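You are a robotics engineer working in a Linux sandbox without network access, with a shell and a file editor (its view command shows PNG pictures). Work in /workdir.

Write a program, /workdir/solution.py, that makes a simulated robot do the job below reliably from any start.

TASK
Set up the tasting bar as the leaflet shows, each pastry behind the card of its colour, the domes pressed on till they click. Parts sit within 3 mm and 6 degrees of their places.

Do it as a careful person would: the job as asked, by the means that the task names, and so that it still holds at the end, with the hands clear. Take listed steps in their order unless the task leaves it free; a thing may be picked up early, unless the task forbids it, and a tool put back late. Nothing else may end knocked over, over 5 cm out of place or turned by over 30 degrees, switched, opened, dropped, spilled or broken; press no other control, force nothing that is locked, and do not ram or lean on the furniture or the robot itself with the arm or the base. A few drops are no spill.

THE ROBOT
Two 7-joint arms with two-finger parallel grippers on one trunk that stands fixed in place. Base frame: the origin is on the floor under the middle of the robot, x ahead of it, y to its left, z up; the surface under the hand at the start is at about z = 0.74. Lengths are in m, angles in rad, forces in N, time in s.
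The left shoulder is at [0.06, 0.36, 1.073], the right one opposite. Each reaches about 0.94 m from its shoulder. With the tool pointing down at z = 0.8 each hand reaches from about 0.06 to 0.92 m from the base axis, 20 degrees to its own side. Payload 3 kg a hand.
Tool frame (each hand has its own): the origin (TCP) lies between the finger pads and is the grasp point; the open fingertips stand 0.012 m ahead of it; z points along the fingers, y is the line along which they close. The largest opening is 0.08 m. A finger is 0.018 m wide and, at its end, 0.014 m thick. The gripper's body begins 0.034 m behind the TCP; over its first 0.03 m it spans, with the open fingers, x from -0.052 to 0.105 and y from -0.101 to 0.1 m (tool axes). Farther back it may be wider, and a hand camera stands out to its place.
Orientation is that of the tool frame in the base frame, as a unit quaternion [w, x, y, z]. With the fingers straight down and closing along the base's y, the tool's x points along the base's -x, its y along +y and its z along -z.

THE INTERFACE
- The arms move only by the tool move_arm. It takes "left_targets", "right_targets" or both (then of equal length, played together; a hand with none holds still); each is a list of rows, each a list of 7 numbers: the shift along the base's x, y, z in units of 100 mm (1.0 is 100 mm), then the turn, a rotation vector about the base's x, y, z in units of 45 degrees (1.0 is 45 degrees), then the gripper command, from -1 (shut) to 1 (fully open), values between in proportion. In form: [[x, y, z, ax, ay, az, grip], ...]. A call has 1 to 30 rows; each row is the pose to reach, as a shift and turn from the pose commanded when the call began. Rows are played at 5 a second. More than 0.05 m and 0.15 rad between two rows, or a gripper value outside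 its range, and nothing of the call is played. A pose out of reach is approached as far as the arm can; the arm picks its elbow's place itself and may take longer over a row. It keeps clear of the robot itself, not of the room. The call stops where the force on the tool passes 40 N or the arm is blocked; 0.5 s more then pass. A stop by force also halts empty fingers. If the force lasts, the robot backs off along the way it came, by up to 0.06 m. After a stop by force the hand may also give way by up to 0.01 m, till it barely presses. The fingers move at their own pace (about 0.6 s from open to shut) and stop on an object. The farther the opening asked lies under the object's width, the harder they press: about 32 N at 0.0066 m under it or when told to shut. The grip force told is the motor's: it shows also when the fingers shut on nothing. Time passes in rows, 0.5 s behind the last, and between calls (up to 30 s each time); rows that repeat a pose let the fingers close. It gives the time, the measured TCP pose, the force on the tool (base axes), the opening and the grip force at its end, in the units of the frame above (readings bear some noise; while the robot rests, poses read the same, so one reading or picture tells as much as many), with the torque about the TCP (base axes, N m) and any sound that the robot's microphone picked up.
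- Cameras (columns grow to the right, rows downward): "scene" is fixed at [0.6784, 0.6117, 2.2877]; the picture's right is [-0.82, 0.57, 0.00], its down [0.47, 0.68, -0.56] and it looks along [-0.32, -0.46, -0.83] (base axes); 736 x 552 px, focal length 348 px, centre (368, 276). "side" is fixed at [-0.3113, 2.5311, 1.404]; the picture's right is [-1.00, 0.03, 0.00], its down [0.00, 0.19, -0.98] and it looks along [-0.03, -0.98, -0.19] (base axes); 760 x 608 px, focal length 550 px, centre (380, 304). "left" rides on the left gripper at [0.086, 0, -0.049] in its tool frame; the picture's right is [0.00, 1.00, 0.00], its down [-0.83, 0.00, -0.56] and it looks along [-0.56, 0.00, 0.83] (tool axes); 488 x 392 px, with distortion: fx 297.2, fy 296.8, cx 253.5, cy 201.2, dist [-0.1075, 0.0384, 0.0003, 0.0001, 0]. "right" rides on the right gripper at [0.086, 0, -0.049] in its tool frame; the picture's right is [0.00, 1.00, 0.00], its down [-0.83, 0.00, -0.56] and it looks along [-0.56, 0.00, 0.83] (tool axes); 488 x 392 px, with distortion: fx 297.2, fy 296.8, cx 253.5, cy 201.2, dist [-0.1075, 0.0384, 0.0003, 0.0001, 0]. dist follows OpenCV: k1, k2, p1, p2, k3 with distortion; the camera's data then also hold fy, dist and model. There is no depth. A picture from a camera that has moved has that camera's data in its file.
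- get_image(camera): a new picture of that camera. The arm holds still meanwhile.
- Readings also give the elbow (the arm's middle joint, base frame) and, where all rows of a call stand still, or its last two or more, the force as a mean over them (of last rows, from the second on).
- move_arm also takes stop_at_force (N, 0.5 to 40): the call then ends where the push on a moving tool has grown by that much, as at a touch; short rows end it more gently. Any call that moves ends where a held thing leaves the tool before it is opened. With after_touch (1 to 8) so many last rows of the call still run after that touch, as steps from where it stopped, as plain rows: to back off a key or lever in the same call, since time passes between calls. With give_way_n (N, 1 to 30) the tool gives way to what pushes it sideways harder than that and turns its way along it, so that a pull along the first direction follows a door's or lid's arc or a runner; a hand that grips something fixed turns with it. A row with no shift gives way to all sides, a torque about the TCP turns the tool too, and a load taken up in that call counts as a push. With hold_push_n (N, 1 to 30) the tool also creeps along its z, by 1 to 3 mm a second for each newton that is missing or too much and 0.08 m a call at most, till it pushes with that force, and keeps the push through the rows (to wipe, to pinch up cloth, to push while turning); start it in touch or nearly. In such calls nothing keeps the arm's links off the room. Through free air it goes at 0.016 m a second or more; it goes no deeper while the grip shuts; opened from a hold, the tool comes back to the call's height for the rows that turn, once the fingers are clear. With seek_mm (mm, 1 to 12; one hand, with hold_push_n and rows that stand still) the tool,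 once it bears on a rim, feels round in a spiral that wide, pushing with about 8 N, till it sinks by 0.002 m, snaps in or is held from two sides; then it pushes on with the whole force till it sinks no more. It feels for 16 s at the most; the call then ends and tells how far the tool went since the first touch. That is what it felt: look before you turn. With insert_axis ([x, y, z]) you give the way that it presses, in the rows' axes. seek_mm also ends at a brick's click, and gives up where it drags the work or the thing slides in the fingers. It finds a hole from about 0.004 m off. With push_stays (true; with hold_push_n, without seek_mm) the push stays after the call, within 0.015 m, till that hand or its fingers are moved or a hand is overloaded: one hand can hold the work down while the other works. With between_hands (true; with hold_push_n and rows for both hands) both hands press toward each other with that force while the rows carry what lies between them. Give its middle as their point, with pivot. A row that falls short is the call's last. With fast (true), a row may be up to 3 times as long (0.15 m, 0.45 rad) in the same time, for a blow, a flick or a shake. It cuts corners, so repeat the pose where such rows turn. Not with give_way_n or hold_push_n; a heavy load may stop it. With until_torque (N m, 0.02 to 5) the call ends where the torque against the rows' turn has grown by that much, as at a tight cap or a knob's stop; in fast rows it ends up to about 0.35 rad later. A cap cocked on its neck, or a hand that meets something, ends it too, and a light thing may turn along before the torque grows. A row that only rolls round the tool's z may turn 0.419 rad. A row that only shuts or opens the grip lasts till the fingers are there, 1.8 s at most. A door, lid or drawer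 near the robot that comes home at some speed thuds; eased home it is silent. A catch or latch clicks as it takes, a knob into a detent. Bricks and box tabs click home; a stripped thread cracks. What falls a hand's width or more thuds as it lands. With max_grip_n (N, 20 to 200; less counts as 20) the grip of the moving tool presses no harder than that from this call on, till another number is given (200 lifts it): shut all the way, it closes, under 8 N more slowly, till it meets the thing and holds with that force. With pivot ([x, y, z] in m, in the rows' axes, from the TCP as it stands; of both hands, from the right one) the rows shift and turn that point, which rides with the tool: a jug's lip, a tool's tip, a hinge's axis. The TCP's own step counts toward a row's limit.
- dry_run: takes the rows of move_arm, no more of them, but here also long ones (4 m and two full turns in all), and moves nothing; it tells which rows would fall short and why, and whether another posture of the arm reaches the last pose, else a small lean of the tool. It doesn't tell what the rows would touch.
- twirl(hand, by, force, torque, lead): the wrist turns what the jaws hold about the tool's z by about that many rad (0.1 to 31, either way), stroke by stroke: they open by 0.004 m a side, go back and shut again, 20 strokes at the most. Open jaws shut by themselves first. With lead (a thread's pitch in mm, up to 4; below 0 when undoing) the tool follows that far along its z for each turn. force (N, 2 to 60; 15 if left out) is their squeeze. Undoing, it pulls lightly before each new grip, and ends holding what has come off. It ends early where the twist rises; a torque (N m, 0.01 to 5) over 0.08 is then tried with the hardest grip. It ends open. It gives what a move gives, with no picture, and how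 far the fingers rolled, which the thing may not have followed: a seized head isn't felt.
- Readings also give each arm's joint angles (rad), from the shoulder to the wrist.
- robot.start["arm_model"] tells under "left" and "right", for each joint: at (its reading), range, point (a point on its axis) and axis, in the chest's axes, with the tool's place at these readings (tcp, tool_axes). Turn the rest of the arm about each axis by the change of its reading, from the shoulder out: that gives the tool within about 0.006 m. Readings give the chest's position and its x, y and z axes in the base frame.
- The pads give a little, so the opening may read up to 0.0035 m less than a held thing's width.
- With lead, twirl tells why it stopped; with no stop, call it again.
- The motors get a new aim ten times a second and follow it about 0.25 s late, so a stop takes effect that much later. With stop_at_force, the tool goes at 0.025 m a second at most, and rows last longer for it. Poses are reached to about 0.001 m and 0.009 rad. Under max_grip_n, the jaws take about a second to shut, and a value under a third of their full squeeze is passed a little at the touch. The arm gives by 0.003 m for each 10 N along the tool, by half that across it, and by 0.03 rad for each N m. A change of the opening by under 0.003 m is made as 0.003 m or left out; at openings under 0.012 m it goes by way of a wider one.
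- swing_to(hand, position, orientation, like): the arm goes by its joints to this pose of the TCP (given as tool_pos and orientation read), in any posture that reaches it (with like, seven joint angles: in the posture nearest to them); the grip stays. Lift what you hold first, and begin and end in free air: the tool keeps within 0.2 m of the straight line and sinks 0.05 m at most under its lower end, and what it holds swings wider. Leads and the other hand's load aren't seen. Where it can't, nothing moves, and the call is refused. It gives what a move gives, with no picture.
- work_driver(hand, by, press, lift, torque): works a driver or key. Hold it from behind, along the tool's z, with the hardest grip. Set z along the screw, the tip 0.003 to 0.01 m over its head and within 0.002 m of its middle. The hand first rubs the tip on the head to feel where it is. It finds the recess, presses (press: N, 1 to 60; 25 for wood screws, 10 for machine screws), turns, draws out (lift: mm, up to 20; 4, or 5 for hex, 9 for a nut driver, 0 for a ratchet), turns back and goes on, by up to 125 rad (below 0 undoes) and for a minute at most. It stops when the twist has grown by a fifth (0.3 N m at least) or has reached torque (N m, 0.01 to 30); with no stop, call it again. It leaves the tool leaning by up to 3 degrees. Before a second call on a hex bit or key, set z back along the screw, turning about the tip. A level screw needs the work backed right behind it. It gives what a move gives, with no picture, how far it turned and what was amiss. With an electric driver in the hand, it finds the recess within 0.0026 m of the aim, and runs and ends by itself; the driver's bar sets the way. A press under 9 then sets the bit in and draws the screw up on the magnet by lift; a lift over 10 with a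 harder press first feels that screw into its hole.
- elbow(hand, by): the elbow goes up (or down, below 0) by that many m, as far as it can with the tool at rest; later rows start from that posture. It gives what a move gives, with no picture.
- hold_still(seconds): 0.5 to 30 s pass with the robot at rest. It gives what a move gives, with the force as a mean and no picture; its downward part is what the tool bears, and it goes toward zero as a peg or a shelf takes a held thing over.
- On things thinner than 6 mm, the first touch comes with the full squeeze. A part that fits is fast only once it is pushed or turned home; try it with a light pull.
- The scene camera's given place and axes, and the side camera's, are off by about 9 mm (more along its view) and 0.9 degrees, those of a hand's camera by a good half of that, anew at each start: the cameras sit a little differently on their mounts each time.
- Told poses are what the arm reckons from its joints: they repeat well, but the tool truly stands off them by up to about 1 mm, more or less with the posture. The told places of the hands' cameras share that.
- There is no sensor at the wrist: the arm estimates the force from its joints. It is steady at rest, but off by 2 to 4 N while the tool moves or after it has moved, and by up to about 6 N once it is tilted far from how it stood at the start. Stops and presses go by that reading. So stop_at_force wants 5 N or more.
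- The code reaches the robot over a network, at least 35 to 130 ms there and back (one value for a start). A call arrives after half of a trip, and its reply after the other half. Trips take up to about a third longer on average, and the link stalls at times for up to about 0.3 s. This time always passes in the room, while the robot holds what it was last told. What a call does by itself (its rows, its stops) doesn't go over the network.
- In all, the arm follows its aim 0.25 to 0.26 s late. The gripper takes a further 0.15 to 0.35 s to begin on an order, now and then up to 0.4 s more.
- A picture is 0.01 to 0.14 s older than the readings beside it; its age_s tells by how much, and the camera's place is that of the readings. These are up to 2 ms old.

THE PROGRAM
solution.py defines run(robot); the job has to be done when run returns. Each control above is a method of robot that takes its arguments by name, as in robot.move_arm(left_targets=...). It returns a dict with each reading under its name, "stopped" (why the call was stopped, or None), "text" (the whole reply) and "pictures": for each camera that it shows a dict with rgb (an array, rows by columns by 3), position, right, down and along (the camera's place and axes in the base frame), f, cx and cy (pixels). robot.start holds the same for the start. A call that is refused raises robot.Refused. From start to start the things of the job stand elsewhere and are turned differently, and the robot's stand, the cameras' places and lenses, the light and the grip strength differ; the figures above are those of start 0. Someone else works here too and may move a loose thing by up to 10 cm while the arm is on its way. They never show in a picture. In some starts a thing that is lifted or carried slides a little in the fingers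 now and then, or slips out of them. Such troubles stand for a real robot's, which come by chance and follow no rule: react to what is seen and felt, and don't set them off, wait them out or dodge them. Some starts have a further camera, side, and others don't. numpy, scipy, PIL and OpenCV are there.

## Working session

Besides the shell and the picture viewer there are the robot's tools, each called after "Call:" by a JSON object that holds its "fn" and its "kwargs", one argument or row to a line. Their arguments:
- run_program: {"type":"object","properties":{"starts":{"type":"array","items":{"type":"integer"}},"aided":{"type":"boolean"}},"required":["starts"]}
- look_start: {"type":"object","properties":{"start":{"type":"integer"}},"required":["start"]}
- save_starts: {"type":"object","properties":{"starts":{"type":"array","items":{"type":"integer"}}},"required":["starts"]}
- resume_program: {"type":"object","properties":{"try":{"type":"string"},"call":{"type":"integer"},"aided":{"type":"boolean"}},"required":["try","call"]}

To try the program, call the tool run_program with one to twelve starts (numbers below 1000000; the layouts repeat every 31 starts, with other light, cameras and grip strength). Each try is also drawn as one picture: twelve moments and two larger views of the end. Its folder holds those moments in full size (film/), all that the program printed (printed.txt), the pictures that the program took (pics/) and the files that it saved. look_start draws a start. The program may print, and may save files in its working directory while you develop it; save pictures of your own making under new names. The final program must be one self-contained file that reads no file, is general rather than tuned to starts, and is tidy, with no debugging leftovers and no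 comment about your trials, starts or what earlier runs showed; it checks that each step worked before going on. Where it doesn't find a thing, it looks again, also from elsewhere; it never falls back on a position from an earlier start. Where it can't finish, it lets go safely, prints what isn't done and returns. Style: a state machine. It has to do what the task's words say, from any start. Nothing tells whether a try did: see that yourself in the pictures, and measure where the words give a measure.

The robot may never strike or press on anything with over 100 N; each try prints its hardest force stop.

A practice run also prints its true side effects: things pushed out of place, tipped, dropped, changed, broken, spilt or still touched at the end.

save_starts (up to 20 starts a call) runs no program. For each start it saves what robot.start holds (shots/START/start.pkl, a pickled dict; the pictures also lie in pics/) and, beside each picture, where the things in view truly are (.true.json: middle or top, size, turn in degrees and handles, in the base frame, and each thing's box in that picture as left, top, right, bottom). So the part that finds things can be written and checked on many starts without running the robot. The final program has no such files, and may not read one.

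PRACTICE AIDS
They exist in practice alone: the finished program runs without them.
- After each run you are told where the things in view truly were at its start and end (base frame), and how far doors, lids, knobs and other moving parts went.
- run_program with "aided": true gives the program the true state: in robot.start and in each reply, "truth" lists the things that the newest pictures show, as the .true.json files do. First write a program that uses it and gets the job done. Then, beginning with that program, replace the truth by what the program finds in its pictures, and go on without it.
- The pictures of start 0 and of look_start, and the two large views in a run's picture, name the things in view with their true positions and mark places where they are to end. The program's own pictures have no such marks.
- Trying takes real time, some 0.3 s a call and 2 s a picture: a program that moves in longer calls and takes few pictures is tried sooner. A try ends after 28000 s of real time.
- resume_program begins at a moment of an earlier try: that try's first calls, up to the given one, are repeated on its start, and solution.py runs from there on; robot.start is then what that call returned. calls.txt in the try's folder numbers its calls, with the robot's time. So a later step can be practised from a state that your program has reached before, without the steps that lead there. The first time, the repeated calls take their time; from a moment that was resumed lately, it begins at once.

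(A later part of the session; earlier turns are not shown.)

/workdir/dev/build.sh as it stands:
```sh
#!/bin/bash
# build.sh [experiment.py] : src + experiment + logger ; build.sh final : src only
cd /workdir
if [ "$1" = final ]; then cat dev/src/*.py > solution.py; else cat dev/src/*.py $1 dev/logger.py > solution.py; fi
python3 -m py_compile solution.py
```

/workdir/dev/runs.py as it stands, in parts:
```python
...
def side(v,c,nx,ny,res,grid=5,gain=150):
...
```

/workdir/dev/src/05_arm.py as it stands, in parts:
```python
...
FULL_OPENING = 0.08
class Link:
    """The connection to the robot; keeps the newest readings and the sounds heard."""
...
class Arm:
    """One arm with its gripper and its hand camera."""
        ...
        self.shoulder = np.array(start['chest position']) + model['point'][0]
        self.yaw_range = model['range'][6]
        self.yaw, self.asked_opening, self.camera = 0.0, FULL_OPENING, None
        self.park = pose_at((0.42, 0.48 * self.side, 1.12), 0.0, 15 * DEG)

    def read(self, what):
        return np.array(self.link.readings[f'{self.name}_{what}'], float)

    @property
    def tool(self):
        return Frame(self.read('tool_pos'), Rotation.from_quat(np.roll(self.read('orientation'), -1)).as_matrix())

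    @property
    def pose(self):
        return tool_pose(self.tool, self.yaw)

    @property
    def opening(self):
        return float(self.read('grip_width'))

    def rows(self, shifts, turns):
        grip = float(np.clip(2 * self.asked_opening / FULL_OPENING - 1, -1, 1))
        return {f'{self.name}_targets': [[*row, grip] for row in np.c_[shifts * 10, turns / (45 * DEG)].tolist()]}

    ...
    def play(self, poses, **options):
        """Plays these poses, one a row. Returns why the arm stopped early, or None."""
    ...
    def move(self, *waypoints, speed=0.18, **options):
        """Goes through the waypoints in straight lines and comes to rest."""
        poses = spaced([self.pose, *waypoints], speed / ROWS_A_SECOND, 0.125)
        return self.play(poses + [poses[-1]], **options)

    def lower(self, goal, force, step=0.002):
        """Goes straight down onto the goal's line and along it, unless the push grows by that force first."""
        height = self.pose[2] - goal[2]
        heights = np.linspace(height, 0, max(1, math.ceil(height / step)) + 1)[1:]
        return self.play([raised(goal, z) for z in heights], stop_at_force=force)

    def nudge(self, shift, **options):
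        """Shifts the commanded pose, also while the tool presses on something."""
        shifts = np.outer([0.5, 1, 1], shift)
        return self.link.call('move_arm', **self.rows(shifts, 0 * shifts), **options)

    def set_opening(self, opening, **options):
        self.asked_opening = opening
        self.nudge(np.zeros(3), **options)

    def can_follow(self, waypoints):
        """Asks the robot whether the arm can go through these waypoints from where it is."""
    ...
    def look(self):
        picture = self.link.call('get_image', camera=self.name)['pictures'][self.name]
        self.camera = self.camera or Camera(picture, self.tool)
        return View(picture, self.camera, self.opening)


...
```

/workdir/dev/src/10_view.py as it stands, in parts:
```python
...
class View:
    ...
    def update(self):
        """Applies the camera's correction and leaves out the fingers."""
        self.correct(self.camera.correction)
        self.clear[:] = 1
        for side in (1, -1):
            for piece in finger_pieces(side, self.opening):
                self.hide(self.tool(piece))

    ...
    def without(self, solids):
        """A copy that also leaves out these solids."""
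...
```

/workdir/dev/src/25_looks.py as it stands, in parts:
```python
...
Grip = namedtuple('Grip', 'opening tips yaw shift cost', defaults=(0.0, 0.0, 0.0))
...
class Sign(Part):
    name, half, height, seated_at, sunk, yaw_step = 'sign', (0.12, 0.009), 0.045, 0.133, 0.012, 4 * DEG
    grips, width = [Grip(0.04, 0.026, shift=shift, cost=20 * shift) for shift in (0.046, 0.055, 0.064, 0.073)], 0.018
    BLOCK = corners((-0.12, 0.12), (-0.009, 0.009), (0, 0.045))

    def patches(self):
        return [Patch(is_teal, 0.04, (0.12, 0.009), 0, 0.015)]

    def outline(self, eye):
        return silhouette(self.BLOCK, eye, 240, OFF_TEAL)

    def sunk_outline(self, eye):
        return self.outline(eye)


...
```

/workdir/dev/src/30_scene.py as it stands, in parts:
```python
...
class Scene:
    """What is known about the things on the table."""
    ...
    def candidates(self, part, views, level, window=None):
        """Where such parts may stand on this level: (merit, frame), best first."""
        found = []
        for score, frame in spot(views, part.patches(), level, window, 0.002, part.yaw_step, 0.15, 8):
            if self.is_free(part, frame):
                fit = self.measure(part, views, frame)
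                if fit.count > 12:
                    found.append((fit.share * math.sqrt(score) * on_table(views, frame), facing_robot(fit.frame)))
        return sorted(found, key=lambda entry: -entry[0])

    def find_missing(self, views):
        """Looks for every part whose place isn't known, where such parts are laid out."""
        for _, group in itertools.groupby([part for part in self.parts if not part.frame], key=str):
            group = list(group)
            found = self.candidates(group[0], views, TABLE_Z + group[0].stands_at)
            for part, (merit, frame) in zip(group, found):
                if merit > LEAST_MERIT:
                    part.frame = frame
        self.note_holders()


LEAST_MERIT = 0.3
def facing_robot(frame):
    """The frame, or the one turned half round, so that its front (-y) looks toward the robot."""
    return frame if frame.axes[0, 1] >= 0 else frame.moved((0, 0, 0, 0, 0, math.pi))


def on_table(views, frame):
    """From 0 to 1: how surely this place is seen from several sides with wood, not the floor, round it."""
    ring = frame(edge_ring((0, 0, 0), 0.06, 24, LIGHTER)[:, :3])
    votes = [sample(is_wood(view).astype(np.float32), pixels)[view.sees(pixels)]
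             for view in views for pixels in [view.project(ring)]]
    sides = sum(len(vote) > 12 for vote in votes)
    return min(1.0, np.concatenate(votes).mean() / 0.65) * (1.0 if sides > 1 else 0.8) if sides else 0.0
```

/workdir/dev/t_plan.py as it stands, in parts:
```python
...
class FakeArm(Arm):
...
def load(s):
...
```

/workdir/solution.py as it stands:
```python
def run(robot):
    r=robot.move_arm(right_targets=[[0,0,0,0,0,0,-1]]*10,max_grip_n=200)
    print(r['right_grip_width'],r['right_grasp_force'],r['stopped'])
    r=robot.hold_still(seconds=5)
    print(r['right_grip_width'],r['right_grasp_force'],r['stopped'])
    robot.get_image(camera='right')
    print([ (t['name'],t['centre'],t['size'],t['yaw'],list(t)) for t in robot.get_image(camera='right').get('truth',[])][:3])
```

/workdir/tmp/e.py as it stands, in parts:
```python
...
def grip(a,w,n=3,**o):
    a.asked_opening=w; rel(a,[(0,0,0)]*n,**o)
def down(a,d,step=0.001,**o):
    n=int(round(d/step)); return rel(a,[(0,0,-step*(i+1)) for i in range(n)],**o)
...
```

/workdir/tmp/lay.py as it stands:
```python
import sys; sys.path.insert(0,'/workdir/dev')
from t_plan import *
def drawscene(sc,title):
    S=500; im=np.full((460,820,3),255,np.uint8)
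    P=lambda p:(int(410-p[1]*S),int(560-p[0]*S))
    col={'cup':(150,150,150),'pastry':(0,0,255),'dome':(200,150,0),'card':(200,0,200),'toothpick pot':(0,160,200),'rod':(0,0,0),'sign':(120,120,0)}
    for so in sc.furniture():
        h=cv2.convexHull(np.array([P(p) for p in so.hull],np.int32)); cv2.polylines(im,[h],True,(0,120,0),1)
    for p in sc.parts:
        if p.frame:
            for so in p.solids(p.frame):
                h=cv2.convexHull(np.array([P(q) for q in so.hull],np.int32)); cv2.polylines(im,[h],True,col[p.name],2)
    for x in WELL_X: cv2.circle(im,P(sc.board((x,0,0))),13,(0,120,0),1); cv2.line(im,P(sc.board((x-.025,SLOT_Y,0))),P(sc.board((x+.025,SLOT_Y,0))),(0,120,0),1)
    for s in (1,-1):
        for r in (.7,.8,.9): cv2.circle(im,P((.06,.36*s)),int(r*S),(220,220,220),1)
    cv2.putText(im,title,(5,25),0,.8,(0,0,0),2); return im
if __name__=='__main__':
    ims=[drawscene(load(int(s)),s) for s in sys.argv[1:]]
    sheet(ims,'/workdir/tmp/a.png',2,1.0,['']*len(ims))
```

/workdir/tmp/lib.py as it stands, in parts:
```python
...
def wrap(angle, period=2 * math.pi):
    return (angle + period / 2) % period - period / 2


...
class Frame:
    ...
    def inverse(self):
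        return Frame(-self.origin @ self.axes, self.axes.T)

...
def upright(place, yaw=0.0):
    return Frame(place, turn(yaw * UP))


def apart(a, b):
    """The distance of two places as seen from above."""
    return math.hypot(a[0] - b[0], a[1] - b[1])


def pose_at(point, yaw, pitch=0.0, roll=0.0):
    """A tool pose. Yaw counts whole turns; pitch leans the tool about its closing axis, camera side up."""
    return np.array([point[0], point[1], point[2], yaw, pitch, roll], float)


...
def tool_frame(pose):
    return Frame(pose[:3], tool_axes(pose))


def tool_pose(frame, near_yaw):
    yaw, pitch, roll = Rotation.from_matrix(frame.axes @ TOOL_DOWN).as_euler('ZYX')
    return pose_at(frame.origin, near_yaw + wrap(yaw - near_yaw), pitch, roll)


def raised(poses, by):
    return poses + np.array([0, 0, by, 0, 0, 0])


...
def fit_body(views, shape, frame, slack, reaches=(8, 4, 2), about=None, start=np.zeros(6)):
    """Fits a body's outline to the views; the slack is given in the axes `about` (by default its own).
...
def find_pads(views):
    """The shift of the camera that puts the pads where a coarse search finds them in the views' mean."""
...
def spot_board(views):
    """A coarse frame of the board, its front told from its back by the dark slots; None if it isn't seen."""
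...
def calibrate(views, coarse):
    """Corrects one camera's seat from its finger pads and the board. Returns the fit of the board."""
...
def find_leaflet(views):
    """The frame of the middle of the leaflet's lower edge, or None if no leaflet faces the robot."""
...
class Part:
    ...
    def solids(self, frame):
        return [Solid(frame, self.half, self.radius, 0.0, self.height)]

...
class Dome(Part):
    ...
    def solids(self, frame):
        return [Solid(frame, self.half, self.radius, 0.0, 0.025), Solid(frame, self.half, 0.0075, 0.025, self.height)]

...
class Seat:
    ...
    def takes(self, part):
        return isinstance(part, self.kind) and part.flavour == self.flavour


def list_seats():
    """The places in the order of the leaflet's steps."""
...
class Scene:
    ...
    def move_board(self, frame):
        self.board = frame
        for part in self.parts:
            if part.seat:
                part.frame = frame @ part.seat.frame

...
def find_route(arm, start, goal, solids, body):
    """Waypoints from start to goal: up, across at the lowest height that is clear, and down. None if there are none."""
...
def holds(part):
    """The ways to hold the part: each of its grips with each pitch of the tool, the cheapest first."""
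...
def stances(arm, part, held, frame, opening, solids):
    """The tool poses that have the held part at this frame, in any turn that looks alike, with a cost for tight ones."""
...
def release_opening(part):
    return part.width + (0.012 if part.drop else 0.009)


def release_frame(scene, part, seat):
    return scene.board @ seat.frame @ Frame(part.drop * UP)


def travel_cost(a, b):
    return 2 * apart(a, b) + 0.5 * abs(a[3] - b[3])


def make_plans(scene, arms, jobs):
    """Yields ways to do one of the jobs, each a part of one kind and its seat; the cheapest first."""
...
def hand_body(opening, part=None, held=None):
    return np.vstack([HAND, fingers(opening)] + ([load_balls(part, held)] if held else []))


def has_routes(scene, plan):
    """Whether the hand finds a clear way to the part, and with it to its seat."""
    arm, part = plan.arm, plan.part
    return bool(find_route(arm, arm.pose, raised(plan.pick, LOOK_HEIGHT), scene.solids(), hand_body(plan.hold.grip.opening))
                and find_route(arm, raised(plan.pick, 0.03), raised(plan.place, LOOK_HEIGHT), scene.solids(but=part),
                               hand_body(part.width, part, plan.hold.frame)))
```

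```bash
cd /workdir && cat > tmp/why.py <<'E'
import sys; sys.path.insert(0,'/workdir/dev')
from t_plan import *
s=int(sys.argv[1]); name=sys.argv[2]
sc=load(s)
class R: start=pickle.load(open(f'/workdir/shots/{s}/start.pkl','rb'))
link=Link(R); arms=[FakeArm(link,'left'),FakeArm(link,'right')]
seats=list_seats()
for se in seats:
    if se.kind.name==name: break
    c=[p for p in sc.parts if se.takes(p) and not p.seat]
    c[0].seat=se
sc.move_board(sc.board)
for p in sc.parts:
    if str(p)==' '.join(sys.argv[3:]+[name]) and p.frame:
        se=[x for x in seats if x.takes(p)][0]
        for a in arms:
            for what,fr in (('pick',p.frame),('place',release_frame(sc,p,se))):
                d={}
                for h in holds(p):
                    for x in stances(a,p,h.frame,fr,h.grip.opening if what=='pick' else release_opening(p),sc.solids(but=p)):
                        k=round(x.pose[4]/DEG); d.setdefault(k,[]).append((float(round(x.cost,1)),round(x.pose[3]/DEG)))
                print(p,a.name,what,round(apart(fr.origin,a.shoulder),3),{k:sorted(v)[:2] for k,v in d.items()})
E
for s in 4 6 9 14; do python3 tmp/why.py $s card purple; done; python3 tmp/why.py 19 sign; python3 tmp/lay.py 6 9 14 19
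```

```text
purple card left pick 0.839 {35: [(5.2, -179)], 42: [(5.2, -179)]}
purple card left place 0.674 {0: [(0.1, 4), (4.2, -176)], 10: [(1.2, 4), (4.3, -176)], -10: [(0.2, 4)], -20: [(3.3, 4)]}
purple card right pick 0.779 {}
purple card right place 0.735 {0: [(0.1, 4)], 10: [(1.2, 4)], -10: [(0.2, 4)], -20: [(2.6, 4)]}
purple card left pick 0.854 {28: [(2.0, -180)], 35: [(2.0, -180)]}
purple card left place 0.66 {0: [(0.1, -182), (1.5, -2)], 10: [(0.0, -182), (4.3, -2)], -10: [(0.0, -2), (0.2, -182)], 20: [(0.7, -182)], -20: [(1.7, -2), (2.6, -182)]}
purple card right pick 0.719 {20: [(5.6, -180)]}
purple card right place 0.6 {0: [(1.5, -2)], 10: [(4.3, -2)], -10: [(0.1, -2)]}
purple card left pick 0.918 {}
purple card left place 0.703 {0: [(0.1, -178), (1.5, 2)], 10: [(0.0, -178), (4.3, 2)], -10: [(0.0, 2), (0.2, -178)], 20: [(0.0, -178)], -20: [(0.2, 2), (2.6, -178)], 28: [(0.7, -178)], 35: [(3.0, -178)]}
purple card right pick 0.73 {}
purple card right place 0.57 {0: [(1.5, 2)], 10: [(4.3, 2)], -10: [(0.6, 2)], -20: [(5.4, -178)]}
purple card left pick 0.795 {}
purple card left place 0.572 {0: [(0.1, -181), (1.5, -1)], 10: [(0.6, -181), (4.3, -1)], -10: [(0.2, -181), (0.6, -1)], -20: [(2.6, -181)]}
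purple card right pick 0.808 {}
purple card right place 0.731 {0: [(1.5, -1)], 10: [(4.3, -1)], -10: [(0.0, -1)], -20: [(0.0, -1)]}
sign left pick 0.487 {}
sign left place 0.627 {0: [(0.0, -91), (0.0, -91)], 10: [(0.0, -91), (0.0, -91)], -10: [(0.0, -91), (0.0, -91)], 20: [(0.0, -91), (0.0, -91)], -20: [(0.0, -91), (0.0, -91)], 28: [(0.6, -91), (0.6, -91)], 35: [(3.1, -91), (3.1, -91)]}
sign right pick 0.685 {}
sign right place 0.814 {0: [(0.0, 89), (0.0, 89)], -10: [(0.0, 89), (0.0, 89)], 10: [(1.7, 89)], 20: [(2.6, -91)], -20: [(0.0, 89), (0.0, 89)], 28: [(0.6, -91), (1.0, -91)], 35: [(3.1, -91), (3.1, -91)]}
```

View /workdir/tmp/a.png

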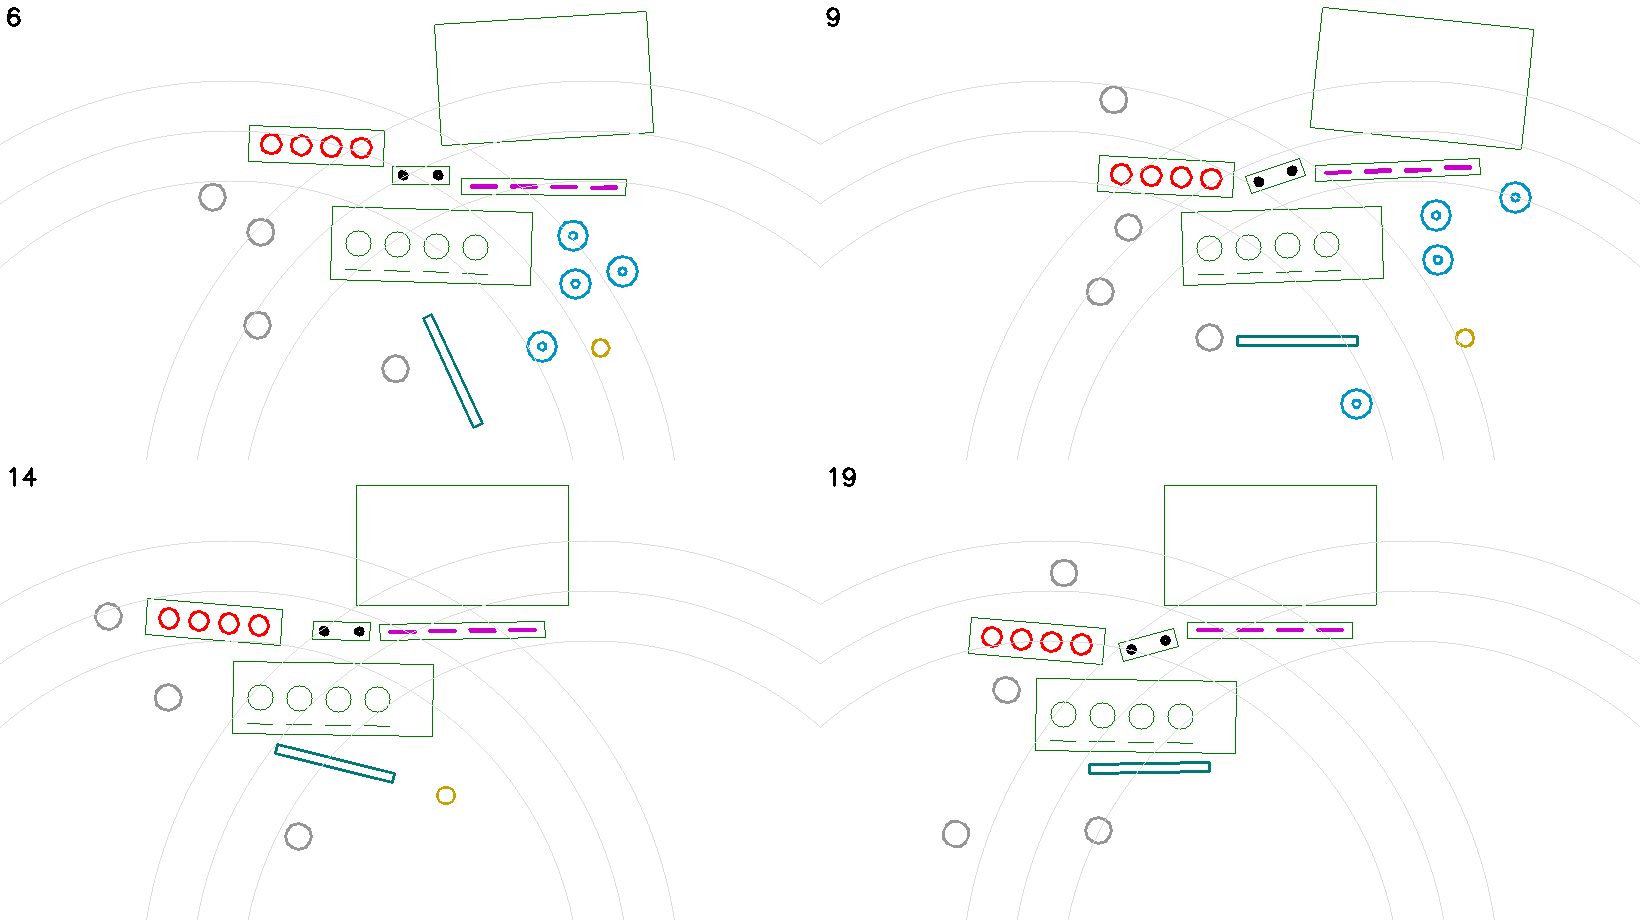

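```bash
cd /workdir
python3 - <<'E'
def sub(p,a,b,cnt=1):
    s=open(p).read(); assert a in s,(p,a); open(p,'w').write(s.replace(a,b,cnt))
sub('/workdir/dev/src/25_looks.py',"grips, width = [Grip(0.04, 0.026, shift=shift, cost=20 * shift) for shift in (0.046, 0.055, 0.064, 0.073)], 0.018",
"""width = 0.018
    grips = [Grip(opening, tips, shift=shift, cost=cost + 20 * shift) for shift in (0.046, 0.055, 0.064, 0.073)
             for opening, tips, cost in ((0.04, 0.025, 0.0), (0.028, 0.029, 2.0))]""")
sub('/workdir/dev/src/05_arm.py','''    def lower(self, goal, force, step=0.002):
        """Goes straight down onto the goal's line and along it, unless the push grows by that force first."""
        height = self.pose[2] - goal[2]
        heights = np.linspace(height, 0, max(1, math.ceil(height / step)) + 1)[1:]
        return self.play([raised(goal, z) for z in heights], stop_at_force=force)
''','''    def lower(self, goal, force, step=0.004):
        """Goes down the goal's upright line until it is there or touches something; returns the height left.

        The force is estimated and may jump in free air, so a touch counts when it repeats at the same height.
        """
        last_stop = math.inf
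        while True:
            height = self.pose[2] - goal[2]
            heights = np.linspace(height, 0, max(1, math.ceil(height / step)) + 1)[1:]
            stopped = self.play([raised(goal, z) for z in heights], stop_at_force=force)
            height = self.pose[2] - goal[2]
            if not stopped or height < 0.0012 or height > last_stop - 0.001:
                return height
            last_stop = height
''')
sub('/workdir/dev/src/05_arm.py','''    def rows(self, shifts''','''    @property
    def push(self):
        """The upward force on the tool."""
        return float(self.read('ft_force')[2])

    def rows(self, shifts''')
sub('/workdir/dev/src/30_scene.py','''    def find_missing(self, views):''','''    def find_near(self, part, views, frame, reach):
        """The frame of the part if it stands within reach of this frame and on its level, else None."""
        found = self.candidates(part, views, frame.origin[2], (frame.origin, reach + part.radius + max(part.half) + 0.02))
        found = [(merit / (1 + apart(at.origin, frame.origin) / 0.05), at) for merit, at in found if merit > LEAST_MERIT]
        return max(found, key=lambda entry: entry[0])[1] if found else None

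    def find_missing(self, views):''')
sub('/workdir/dev/src/30_scene.py',"found.append((fit.share * math.sqrt(score) * on_table(views, frame), facing_robot(fit.frame)))",
"found.append((fit.share * math.sqrt(score) * (1.0 if window else on_table(views, frame)), facing_robot(fit.frame)))")
E
cat > dev/src/50_job.py <<'E'


# ---------------------------------------------------------------- the job

# Survey poses of the left hand (x, y, z, yaw, pitch in degrees); the right hand takes their mirror images.
SURVEY = ((0.42, 0.48, 1.12, 0, 15), (0.68, 0.42, 1.12, 0, 5), (0.66, 0.07, 1.12, 10, 5),
          (0.45, 0.08, 1.12, 0, 15), (0.63, 0.08, 1.03, -110, 10), (0.60, 0.0, 1.0, 45, 10))
MOST_TRIES, MOST_SURVEYS = 5, 8
MOST_PRESS = 30.0


class State(Enum):
    SURVEY = auto()
    CHOOSE = auto()
    APPROACH = auto()
    GRASP = auto()
    CARRY = auto()
    AIM = auto()
    INSERT = auto()
    PRESS = auto()
    RELEASE = auto()
    CHECK = auto()
    FINISH = auto()
    DONE = auto()


class Job:
    """The state machine: each state is the method of its name and returns the next state."""

    def __init__(self, robot):
        self.link = Link(robot)
        self.arms = [Arm(self.link, 'left'), Arm(self.link, 'right')]
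        self.scene, self.seats = Scene(), list_seats()
        self.tries = dict.fromkeys(self.scene.parts, 0)
        self.given_up, self.surveys, self.fresh = set(), 0, False
        self.plan = self.held = self.goal = None
        self.misses = 0

    def run(self):
        state = State.SURVEY
        while state is not State.DONE:
            state = getattr(self, state.name.lower())()

    # ---- helpers

    def is_filled(self, seat):
        return any(part.seat is seat for part in self.scene.parts)

    def travel(self, arm, goal):
        """Takes the hand, with what it holds, to the goal by a clear way. Returns whether it got there."""
        part = self.plan.part if self.held and arm is self.plan.arm else None
        body = hand_body(arm.opening, part, part and self.held)
        route = find_route(arm, arm.pose, goal, self.scene.solids(but=part), body)
        if not route or not arm.can_follow(route):
            return False
        return not arm.move(*route) and np.linalg.norm(arm.pose[:3] - goal[:3]) < 0.005

    def park(self, arm):
        if np.linalg.norm(arm.pose[:3] - arm.park[:3]) > 0.02:
            self.travel(arm, arm.park)

    def is_holding(self):
        arm, part = self.plan.arm, self.plan.part
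        return abs(arm.opening - part.width) < 0.003 and arm.read('grasp_force') > 1.0

    def failed(self, what):
        """Counts a failed try on the present part."""
        self.tries[self.plan.part] += 1
        self.fresh = False
        print(f'{self.plan.part}: {what}')

    def lost(self, what):
        """Lets go, backs off and has the part looked for."""
        arm, part = self.plan.arm, self.plan.part
        self.failed(what)
        self.held = part.frame = None
        arm.set_opening(release_opening(part))
        arm.move(raised(arm.pose, LOOK_HEIGHT), speed=0.1)
        return State.SURVEY

    # ---- states

    def survey(self):
        """Looks over the whole table with both hands and finds the board, the leaflet and the loose parts."""
        scene = self.scene
        self.surveys += 1
        self.fresh = True
        views = {}
        for arm in self.arms:
            for other in self.arms:
                self.park(other)
            arm.set_opening(FULL_OPENING)
            poses = [pose_at((x, y * arm.side, z), yaw * arm.side * DEG, pitch * DEG) for x, y, z, yaw, pitch in SURVEY]
            views[arm] = [arm.look() for pose in poses if self.travel(arm, pose)]
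        all_views = sum(views.values(), [])
        if scene.board is None:
            for own in views.values():
                own[0].camera.correction[:3] = find_pads(own)
                for view in own:
                    view.update()
            coarse = spot_board(all_views)
            fits = [calibrate(own, coarse) for own in views.values()]
            scene.board = upright(np.mean([fit.frame.origin for fit in fits], axis=0) * [1, 1, 0] + TABLE_Z * UP, fits[0].frame.yaw)
            scene.leaflet = find_leaflet(all_views)
        for part in scene.parts:
            if not part.seat:
                part.frame = None
        scene.find_missing(all_views)
        return State.CHOOSE

    def choose(self):
        """Picks the next part of the first unfinished step, with a hand and a grip for it."""
        scene = self.scene
        waiting = [seat for seat in self.seats if not self.is_filled(seat) and seat not in self.given_up
                   and all(map(self.is_filled, seat.needs))]
        if not waiting:
            return State.FINISH
        step = [seat for seat in waiting if seat.kind is waiting[0].kind]
        jobs = [(part, seat) for seat in step for part in scene.parts
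                if seat.takes(part) and part.frame and not part.seat and self.tries[part] < MOST_TRIES]
        plans = itertools.islice(make_plans(scene, self.arms, jobs), 40) if jobs else ()
        self.plan = next((plan for plan in plans if has_routes(scene, plan)), None)
        if self.plan:
            return State.APPROACH
        if not self.fresh and self.surveys < MOST_SURVEYS:
            return State.SURVEY
        self.given_up.update(step)
        return State.CHOOSE

    def approach(self):
        """Goes over the part and looks where it is now."""
        arm, part, pick = self.plan.arm, self.plan.part, self.plan.pick
        for other in self.arms:
            if other is not arm:
                self.park(other)
        if arm.asked_opening != self.plan.hold.grip.opening:
            arm.set_opening(self.plan.hold.grip.opening)
        if not self.travel(arm, raised(pick, LOOK_HEIGHT)):
            self.failed('the hand did not get over it')
            return State.CHOOSE
        planned = part.frame
        part.frame = self.scene.find_near(part, [arm.look()], planned, 0.11)
        if part.frame is None:
            self.failed('not where it was')
            return State.SURVEY
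        if apart(part.frame.origin, planned.origin) > 0.008:
            self.failed('it has been moved')
            return State.CHOOSE
        turned = wrap(part.frame.yaw - planned.yaw, math.pi) if part.yaw_step else 0.0
        self.goal = tool_pose(upright(part.frame.origin, planned.yaw + turned) @ planned.inverse() @ tool_frame(pick), pick[3])
        return State.GRASP

    def grasp(self):
        """Goes down, closes the fingers and lifts the part clear of where it stood."""
        arm, part = self.plan.arm, self.plan.part
        arm.move(raised(self.goal, LOOK_HEIGHT - 0.005))
        if arm.lower(self.goal, 5.0) > 0.002:
            self.failed('the hand met something on its way down')
            arm.move(raised(self.goal, LOOK_HEIGHT), speed=0.1)
            return State.CHOOSE
        arm.set_opening(part.squeeze_to, max_grip_n=part.grip_force)
        if not self.is_holding():
            return self.lost('missed by the fingers')
        self.held = arm.tool.inverse() @ part.frame
        self.held.origin[1] = 0.0
        arm.look()
        arm.move(raised(arm.pose, 0.03), speed=0.05)
        self.misses = 0
        return State.CARRY if self.is_holding() else self.lost('slipped out')

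    def carry(self):
        """Takes the part over its seat."""
        arm, part = self.plan.arm, self.plan.part
        options = stances(arm, part, self.held, release_frame(self.scene, part, self.plan.seat),
                          release_opening(part), self.scene.solids(but=part))
        options.sort(key=lambda stance: stance.cost + part.flip_cost * stance.flipped + travel_cost(arm.pose, stance.pose))
        for pose in [stance.pose for stance in options[:5]] + [self.plan.place]:
            arrived = self.travel(arm, raised(pose, LOOK_HEIGHT))
            if not self.is_holding():
                return self.lost('slipped out')
            if arrived:
                return State.AIM
        return self.lost('no way to its place')

    def aim(self):
        """Measures the board and brings the part just over its seat."""
        arm, part, scene = self.plan.arm, self.plan.part, self.scene
        over = part.sunk - part.drop + 0.005
        for _ in range(2):
            now = arm.tool @ self.held
            view = arm.look().without(part.solids(now) + [solid for other in scene.parts if other.frame and other is not part
                                                          for solid in other.solids(other.frame)])
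            fit = fit_body([view], board_outline, scene.board, (0.004, 0.004, 0, 0, 0, 0.01), about=scene.board @ self.plan.seat.frame)
            scene.move_board(fit.frame)
            seat = release_frame(scene, part, self.plan.seat)
            yaw = now.yaw + (wrap(seat.yaw - now.yaw, math.pi) if part.yaw_step else 0.0)
            self.goal = tool_pose(upright(seat.origin, yaw) @ self.held.inverse(), arm.yaw)
            height = arm.pose[2] - self.goal[2]
            if height > over + 0.003:
                arm.move(raised(self.goal, height - 0.003))
                arm.lower(raised(self.goal, over), 6.0)
            if not self.is_holding():
                return self.lost('slipped out')
        return State.INSERT

    def insert(self):
        """Lowers the part into its seat; where it lands on the rim, tries again a little to one side."""
        arm, part = self.plan.arm, self.plan.part
        over = part.sunk - part.drop + 0.004
        angle, radius = 2.4 * self.misses, 0.0009 * math.sqrt(self.misses)
        goal = self.goal + [radius * math.cos(angle), radius * math.sin(angle), 0, 0, 0, 0]
        arm.move(raised(goal, over))
        left = arm.lower(goal, 5.0 if part.drop else 6.0, 0.002)
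        if not self.is_holding():
            return self.lost('slipped out')
        if isinstance(part, Dome):
            if left < part.sunk + 0.0015:
                return State.PRESS
        elif left < part.sunk - part.drop - 0.004:
            return State.RELEASE
        self.misses += 1
        arm.move(raised(arm.pose, 0.004))
        return State.INSERT if self.misses < 14 else self.lost('does not go in')

    def press(self):
        """Presses the dome down until it clicks."""
        arm = self.plan.arm
        self.link.sounds.clear()
        for _ in range(12):
            if self.link.sounds or arm.push > MOST_PRESS:
                break
            arm.nudge(-0.0015 * UP)
        clicked = bool(self.link.sounds)
        arm.nudge(0.0003 * max(0.0, arm.push - 2) * UP)
        if clicked:
            return State.RELEASE
        self.misses += 3
        arm.move(raised(arm.pose, 0.006))
        return State.INSERT if self.misses < 14 else self.lost('does not click')

    def release(self):
        arm, part = self.plan.arm, self.plan.part
        arm.set_opening(release_opening(part))
        self.held = None
        arm.move(raised(arm.pose, LOOK_HEIGHT), speed=0.1)
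        return State.CHECK

    def check(self):
        arm, part = self.plan.arm, self.plan.part
        arm.look()
        part.seat = self.plan.seat
        self.scene.move_board(self.scene.board)
        self.fresh = False
        return State.CHOOSE

    def finish(self):
        for arm in self.arms:
            self.park(arm)
        for seat in self.seats:
            if not self.is_filled(seat):
                print('Not done:', seat.flavour or '', seat.kind.name)
        return State.DONE


def run(robot):
    Job(robot).run()
E
cat > dev/logger.py <<'E'


import pickle as _pk
class _Logged:
    def __init__(s,robot):
        s._r=robot; s.start=robot.start; s.Refused=robot.Refused; s._f=open('log.pkl','wb'); s.n=0; s._put('start',{},robot.start); s.t=0
    def _put(s,name,kw,r):
        r=dict(r); r['pictures']={c:{k:v for k,v in p.items() if k!='rgb'} for c,p in r.get('pictures',{}).items()}
        s.t=r.get('t',getattr(s,'t',0))
        _pk.dump((s.n,name,kw,r),s._f); s._f.flush()
    def __getattr__(s,name):
        def f(**kw):
            r=getattr(s._r,name)(**kw); s.n+=1; s._put(name,kw,r); return r
        return f
_run=run
def run(robot):
    global LOG
    LOG=_Logged(robot); tr=open('trace.txt','w')
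    def wrapped(name):
        f=getattr(Job,name)
        def g(self):
            n=LOG.n; r=f(self); p=self.plan
            print(n,'%.0f'%LOG.t,name,'>',r.name,p and p.part,p and p.arm.name,file=tr,flush=True); return r
        setattr(Job,name,g)
    if 'Job' in globals():
        for st in State:
            if st.name!='DONE': wrapped(st.name.lower())
    _run(LOG)
E
: > dev/none.py; dev/build.sh dev/none.py
```

```text
(no output)
```

Call:
{"fn": "run_program", "kwargs": {
  "starts": [0],
  "aided": true
}}

```text
start 0: the program ran to its end; ended at 1206 s after 851 calls; force stops 0; side effects: taste bakpia4 broken; picture: runs/013_start0/film.png
truly, at the start (base frame, m): tasting board middle [0.648, 0.052, 0.755], turned -90.0 degrees; sample cup middle [0.699, 0.501, 0.75], turned 54.0 degrees; green bakpia pastry middle [0.82, 0.29, 0.756], turned 91.0 degrees; green flavour card middle [0.804, -0.166, 0.768], turned -97.0 degrees; sample cup middle [0.568, 0.457, 0.75], turned -9.0 degrees; yellow bakpia pastry middle [0.818, 0.41, 0.756], turned 91.0 degrees; yellow flavour card middle [0.784, -0.325, 0.768], turned -97.0 degrees; sample cup middle [0.623, 0.37, 0.75], turned 118.0 degrees; purple bakpia pastry middle [0.821, 0.23, 0.756], turned 91.0 degrees; purple flavour card middle [0.814, -0.087, 0.768], turned -97.0 degrees; sample cup middle [0.417, 0.438, 0.75], turned 79.0 degrees; brown bakpia pastry middle [0.819, 0.35, 0.756], turned 91.0 degrees; brown flavour card middle [0.794, -0.246, 0.768], turned -97.0 degrees; sign rod middle [0.776, 0.082, 0.813], turned 82.0 degrees; sign rod middle [0.766, 0.013, 0.813], turned 82.0 degrees; tasting sign middle [0.442, 0.218, 0.762], turned -84.0 degrees
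truly, at the end (base frame, m): tasting board middle [0.648, 0.052, 0.755], turned -90.0 degrees; sample cup middle [0.649, 0.041, 0.772], turned 55.0 degrees; green bakpia pastry middle [0.647, 0.196, 0.779], turned 82.0 degrees; green flavour card middle [0.596, 0.198, 0.776], turned -90.0 degrees; sample cup middle [0.649, 0.12, 0.772], turned -13.0 degrees; yellow bakpia pastry middle [0.649, 0.121, 0.779], turned 84.0 degrees; yellow flavour card middle [0.597, 0.12, 0.776], turned -90.0 degrees; sample cup middle [0.648, 0.197, 0.772], turned 119.0 degrees; purple bakpia pastry middle [0.649, 0.041, 0.779], turned 91.0 degrees; purple flavour card middle [0.558, 0.041, 0.741], turned -90.0 degrees; sample cup middle [0.649, -0.036, 0.772], turned 79.0 degrees; brown bakpia pastry middle [0.624, 0.079, 0.782], turned 72.0 degrees; brown flavour card middle [0.597, -0.037, 0.776], turned -90.0 degrees; sign rod middle [0.703, 0.153, 0.819], turned 81.0 degrees; sign rod middle [0.805, -0.033, 0.748], turned -65.0 degrees; tasting sign middle [0.442, 0.218, 0.762], turned -84.0 degrees
brown pastry: missed by the fingers
brown pastry: slipped out
yellow card: slipped out
purple card: does not go in
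purple card: it has been moved
purple card: missed by the fingers
purple card: it has been moved
purple card: missed by the fingers
rod: does not go in
Not done: brown pastry
Not done:  dome
Not done: yellow card
Not done: purple card
Not done:  rod
Not done:  sign
```

```bash
cd /workdir
ls runs/013_start0 && awk '{printf "%s %s %s>%s %s %s|", $1,$2,substr($3,1,3),substr($5,1,3),$6,$7; if ($5=="CHOOSE"||$5=="SURVEY") print ""}' runs/013_start0/trace.txt | cut -c1-330
```

```text
calls.txt
film
film.png
log.pkl
pics
printed.txt
solution.py
trace.txt
0 55 sur>CHO None None|
44 55 cho>APP cup left|44 76 app>GRA cup left|50 84 gra>CAR cup left|55 87 car>AIM cup left|57 91 aim>INS cup left|61 94 ins>REL cup left|63 98 rel>CHE cup left|65 98 che>CHO cup left|
66 98 cho>APP cup left|66 102 app>GRA cup left|70 111 gra>CAR cup left|75 115 car>AIM cup left|77 119 aim>INS cup left|81 122 ins>REL cup left|83 125 rel>CHE cup left|85 125 che>CHO cup left|
86 125 cho>APP cup left|86 130 app>GRA cup left|90 138 gra>CAR cup left|95 143 car>AIM cup left|97 147 aim>INS cup left|101 150 ins>REL cup left|103 153 rel>CHE cup left|105 153 che>CHO cup left|
106 153 cho>APP cup left|106 159 app>GRA cup left|110 167 gra>CAR cup left|115 172 car>AIM cup left|117 176 aim>INS cup left|121 179 ins>REL cup left|123 182 rel>CHE cup left|125 182 che>CHO cup left|
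126 182 cho>APP green pastry|126 189 app>GRA green pastry|130 197 gra>CAR green pastry|135 200 car>AIM green pastry|137 204 aim>INS green pastry|141 207 ins>REL green pastry|143 210 rel>CHE green pastry|145 210 che>CHO green pastry|
146 210 cho>APP purple pastry|146 215 app>GRA purple pastry|150 223 gra>CAR purple pastry|155 227 car>AIM purple pastry|157 231 aim>INS purple pastry|161 234 ins>REL purple pastry|163 237 rel>CHE purple pastry|165 237 che>CHO purple pastry|
166 237 cho>APP yellow pastry|166 244 app>GRA yellow pastry|170 252 gra>CAR yellow pastry|175 256 car>AIM yellow pastry|177 259 aim>INS yellow pastry|181 262 ins>REL yellow pastry|183 266 rel>CHE yellow pastry|185 266 che>CHO yellow pastry|
186 266 cho>APP brown pastry|186 271 app>GRA brown pastry|190 280 gra>SUR brown pastry|
195 322 sur>CHO brown pastry|
224 322 cho>APP brown pastry|224 340 app>GRA brown pastry|230 348 gra>CAR brown pastry|235 355 car>SUR brown pastry|
239 410 sur>CHO brown pastry|
281 410 cho>CHO None None|
281 410 cho>APP dome right|281 421 app>GRA dome right|285 429 gra>CAR dome right|290 432 car>AIM dome right|292 436 aim>INS dome right|296 440 ins>PRE dome right|299 451 pre>REL dome right|308 455 rel>CHE dome right|310 455 che>CHO dome right|
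311 455 cho>APP dome right|311 459 app>GRA dome right|315 467 gra>CAR dome right|320 471 car>AIM dome right|322 476 aim>INS dome right|327 480 ins>PRE dome right|330 488 pre>REL dome right|337 492 rel>CHE dome right|339 492 che>CHO dome right|
340 492 cho>APP dome right|340 498 app>GRA dome right|344 506 gra>CAR dome right|349 512 car>AIM dome right|351 515 aim>INS dome right|357 518 ins>INS dome right|360 521 ins>INS dome right|363 525 ins>PRE dome right|365 533 pre>REL dome right|372 537 rel>CHE dome right|374 537 che>CHO dome right|
375 537 cho>APP brown card|375 544 app>GRA brown card|379 553 gra>CAR brown card|384 556 car>AIM brown card|386 560 aim>INS brown card|390 563 ins>REL brown card|392 566 rel>CHE brown card|394 566 che>CHO brown card|
395 566 cho>APP green card|395 571 app>GRA green card|399 579 gra>CAR green card|404 585 car>AIM green card|406 588 aim>INS green card|410 592 ins>REL green card|412 595 rel>CHE green card|414 595 che>CHO green card|
415 595 cho>APP yellow card|415 602 app>GRA yellow card|419 610 gra>CAR yellow card|424 616 car>AIM yellow card|426 623 aim>SUR yellow card|
431 679 sur>CHO yellow card|
473 679 cho>APP purple card|473 689 app>GRA purple card|477 697 gra>CAR purple card|482 701 car>AIM purple card|484 704 aim>INS purple card|488 709 ins>INS purple card|492 714 ins>INS purple card|496 720 ins>INS purple card|501 724 ins>INS purple card|505 730 ins>INS purple card|510 735 ins>INS purple card|514 739 ins>INS purple
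548 829 sur>CHO purple card|
590 829 cho>APP purple card|590 839 app>CHO purple card|
594 839 cho>APP purple card|594 841 app>GRA purple card|597 852 gra>SUR purple card|
602 908 sur>CHO purple card|
644 908 cho>APP purple card|644 917 app>CHO purple card|
648 917 cho>APP purple card|648 919 app>GRA purple card|651 931 gra>SUR purple card|
656 986 sur>CHO purple card|
698 986 cho>CHO None None|
698 986 cho>APP toothpick pot|698 997 app>GRA toothpick pot|702 1005 gra>CAR toothpick pot|707 1009 car>AIM toothpick pot|709 1012 aim>INS toothpick pot|713 1016 ins>REL toothpick pot|715 1019 rel>CHE toothpick pot|717 1019 che>CHO toothpick pot|
718 1019 cho>APP rod left|718 1034 app>GRA rod left|724 1042 gra>CAR rod left|729 1044 car>AIM rod left|731 1047 aim>INS rod left|735 1052 ins>INS rod left|739 1057 ins>INS rod left|743 1061 ins>REL rod left|745 1064 rel>CHE rod left|747 1064 che>CHO rod left|
748 1064 cho>APP rod left|748 1068 app>GRA rod left|752 1076 gra>CAR rod left|757 1079 car>AIM rod left|759 1082 aim>INS rod left|763 1087 ins>INS rod left|767 1092 ins>INS rod left|771 1097 ins>INS rod left|775 1102 ins>INS rod left|779 1107 ins>INS rod left|783 1112 ins>INS rod left|787 1117 ins>INS rod left|791 1122 ins>INS r
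821 1197 sur>CHO rod left|
849 1197 cho>CHO None None|
849 1197 cho>FIN None None|849 1206 fin>DON None None|
```

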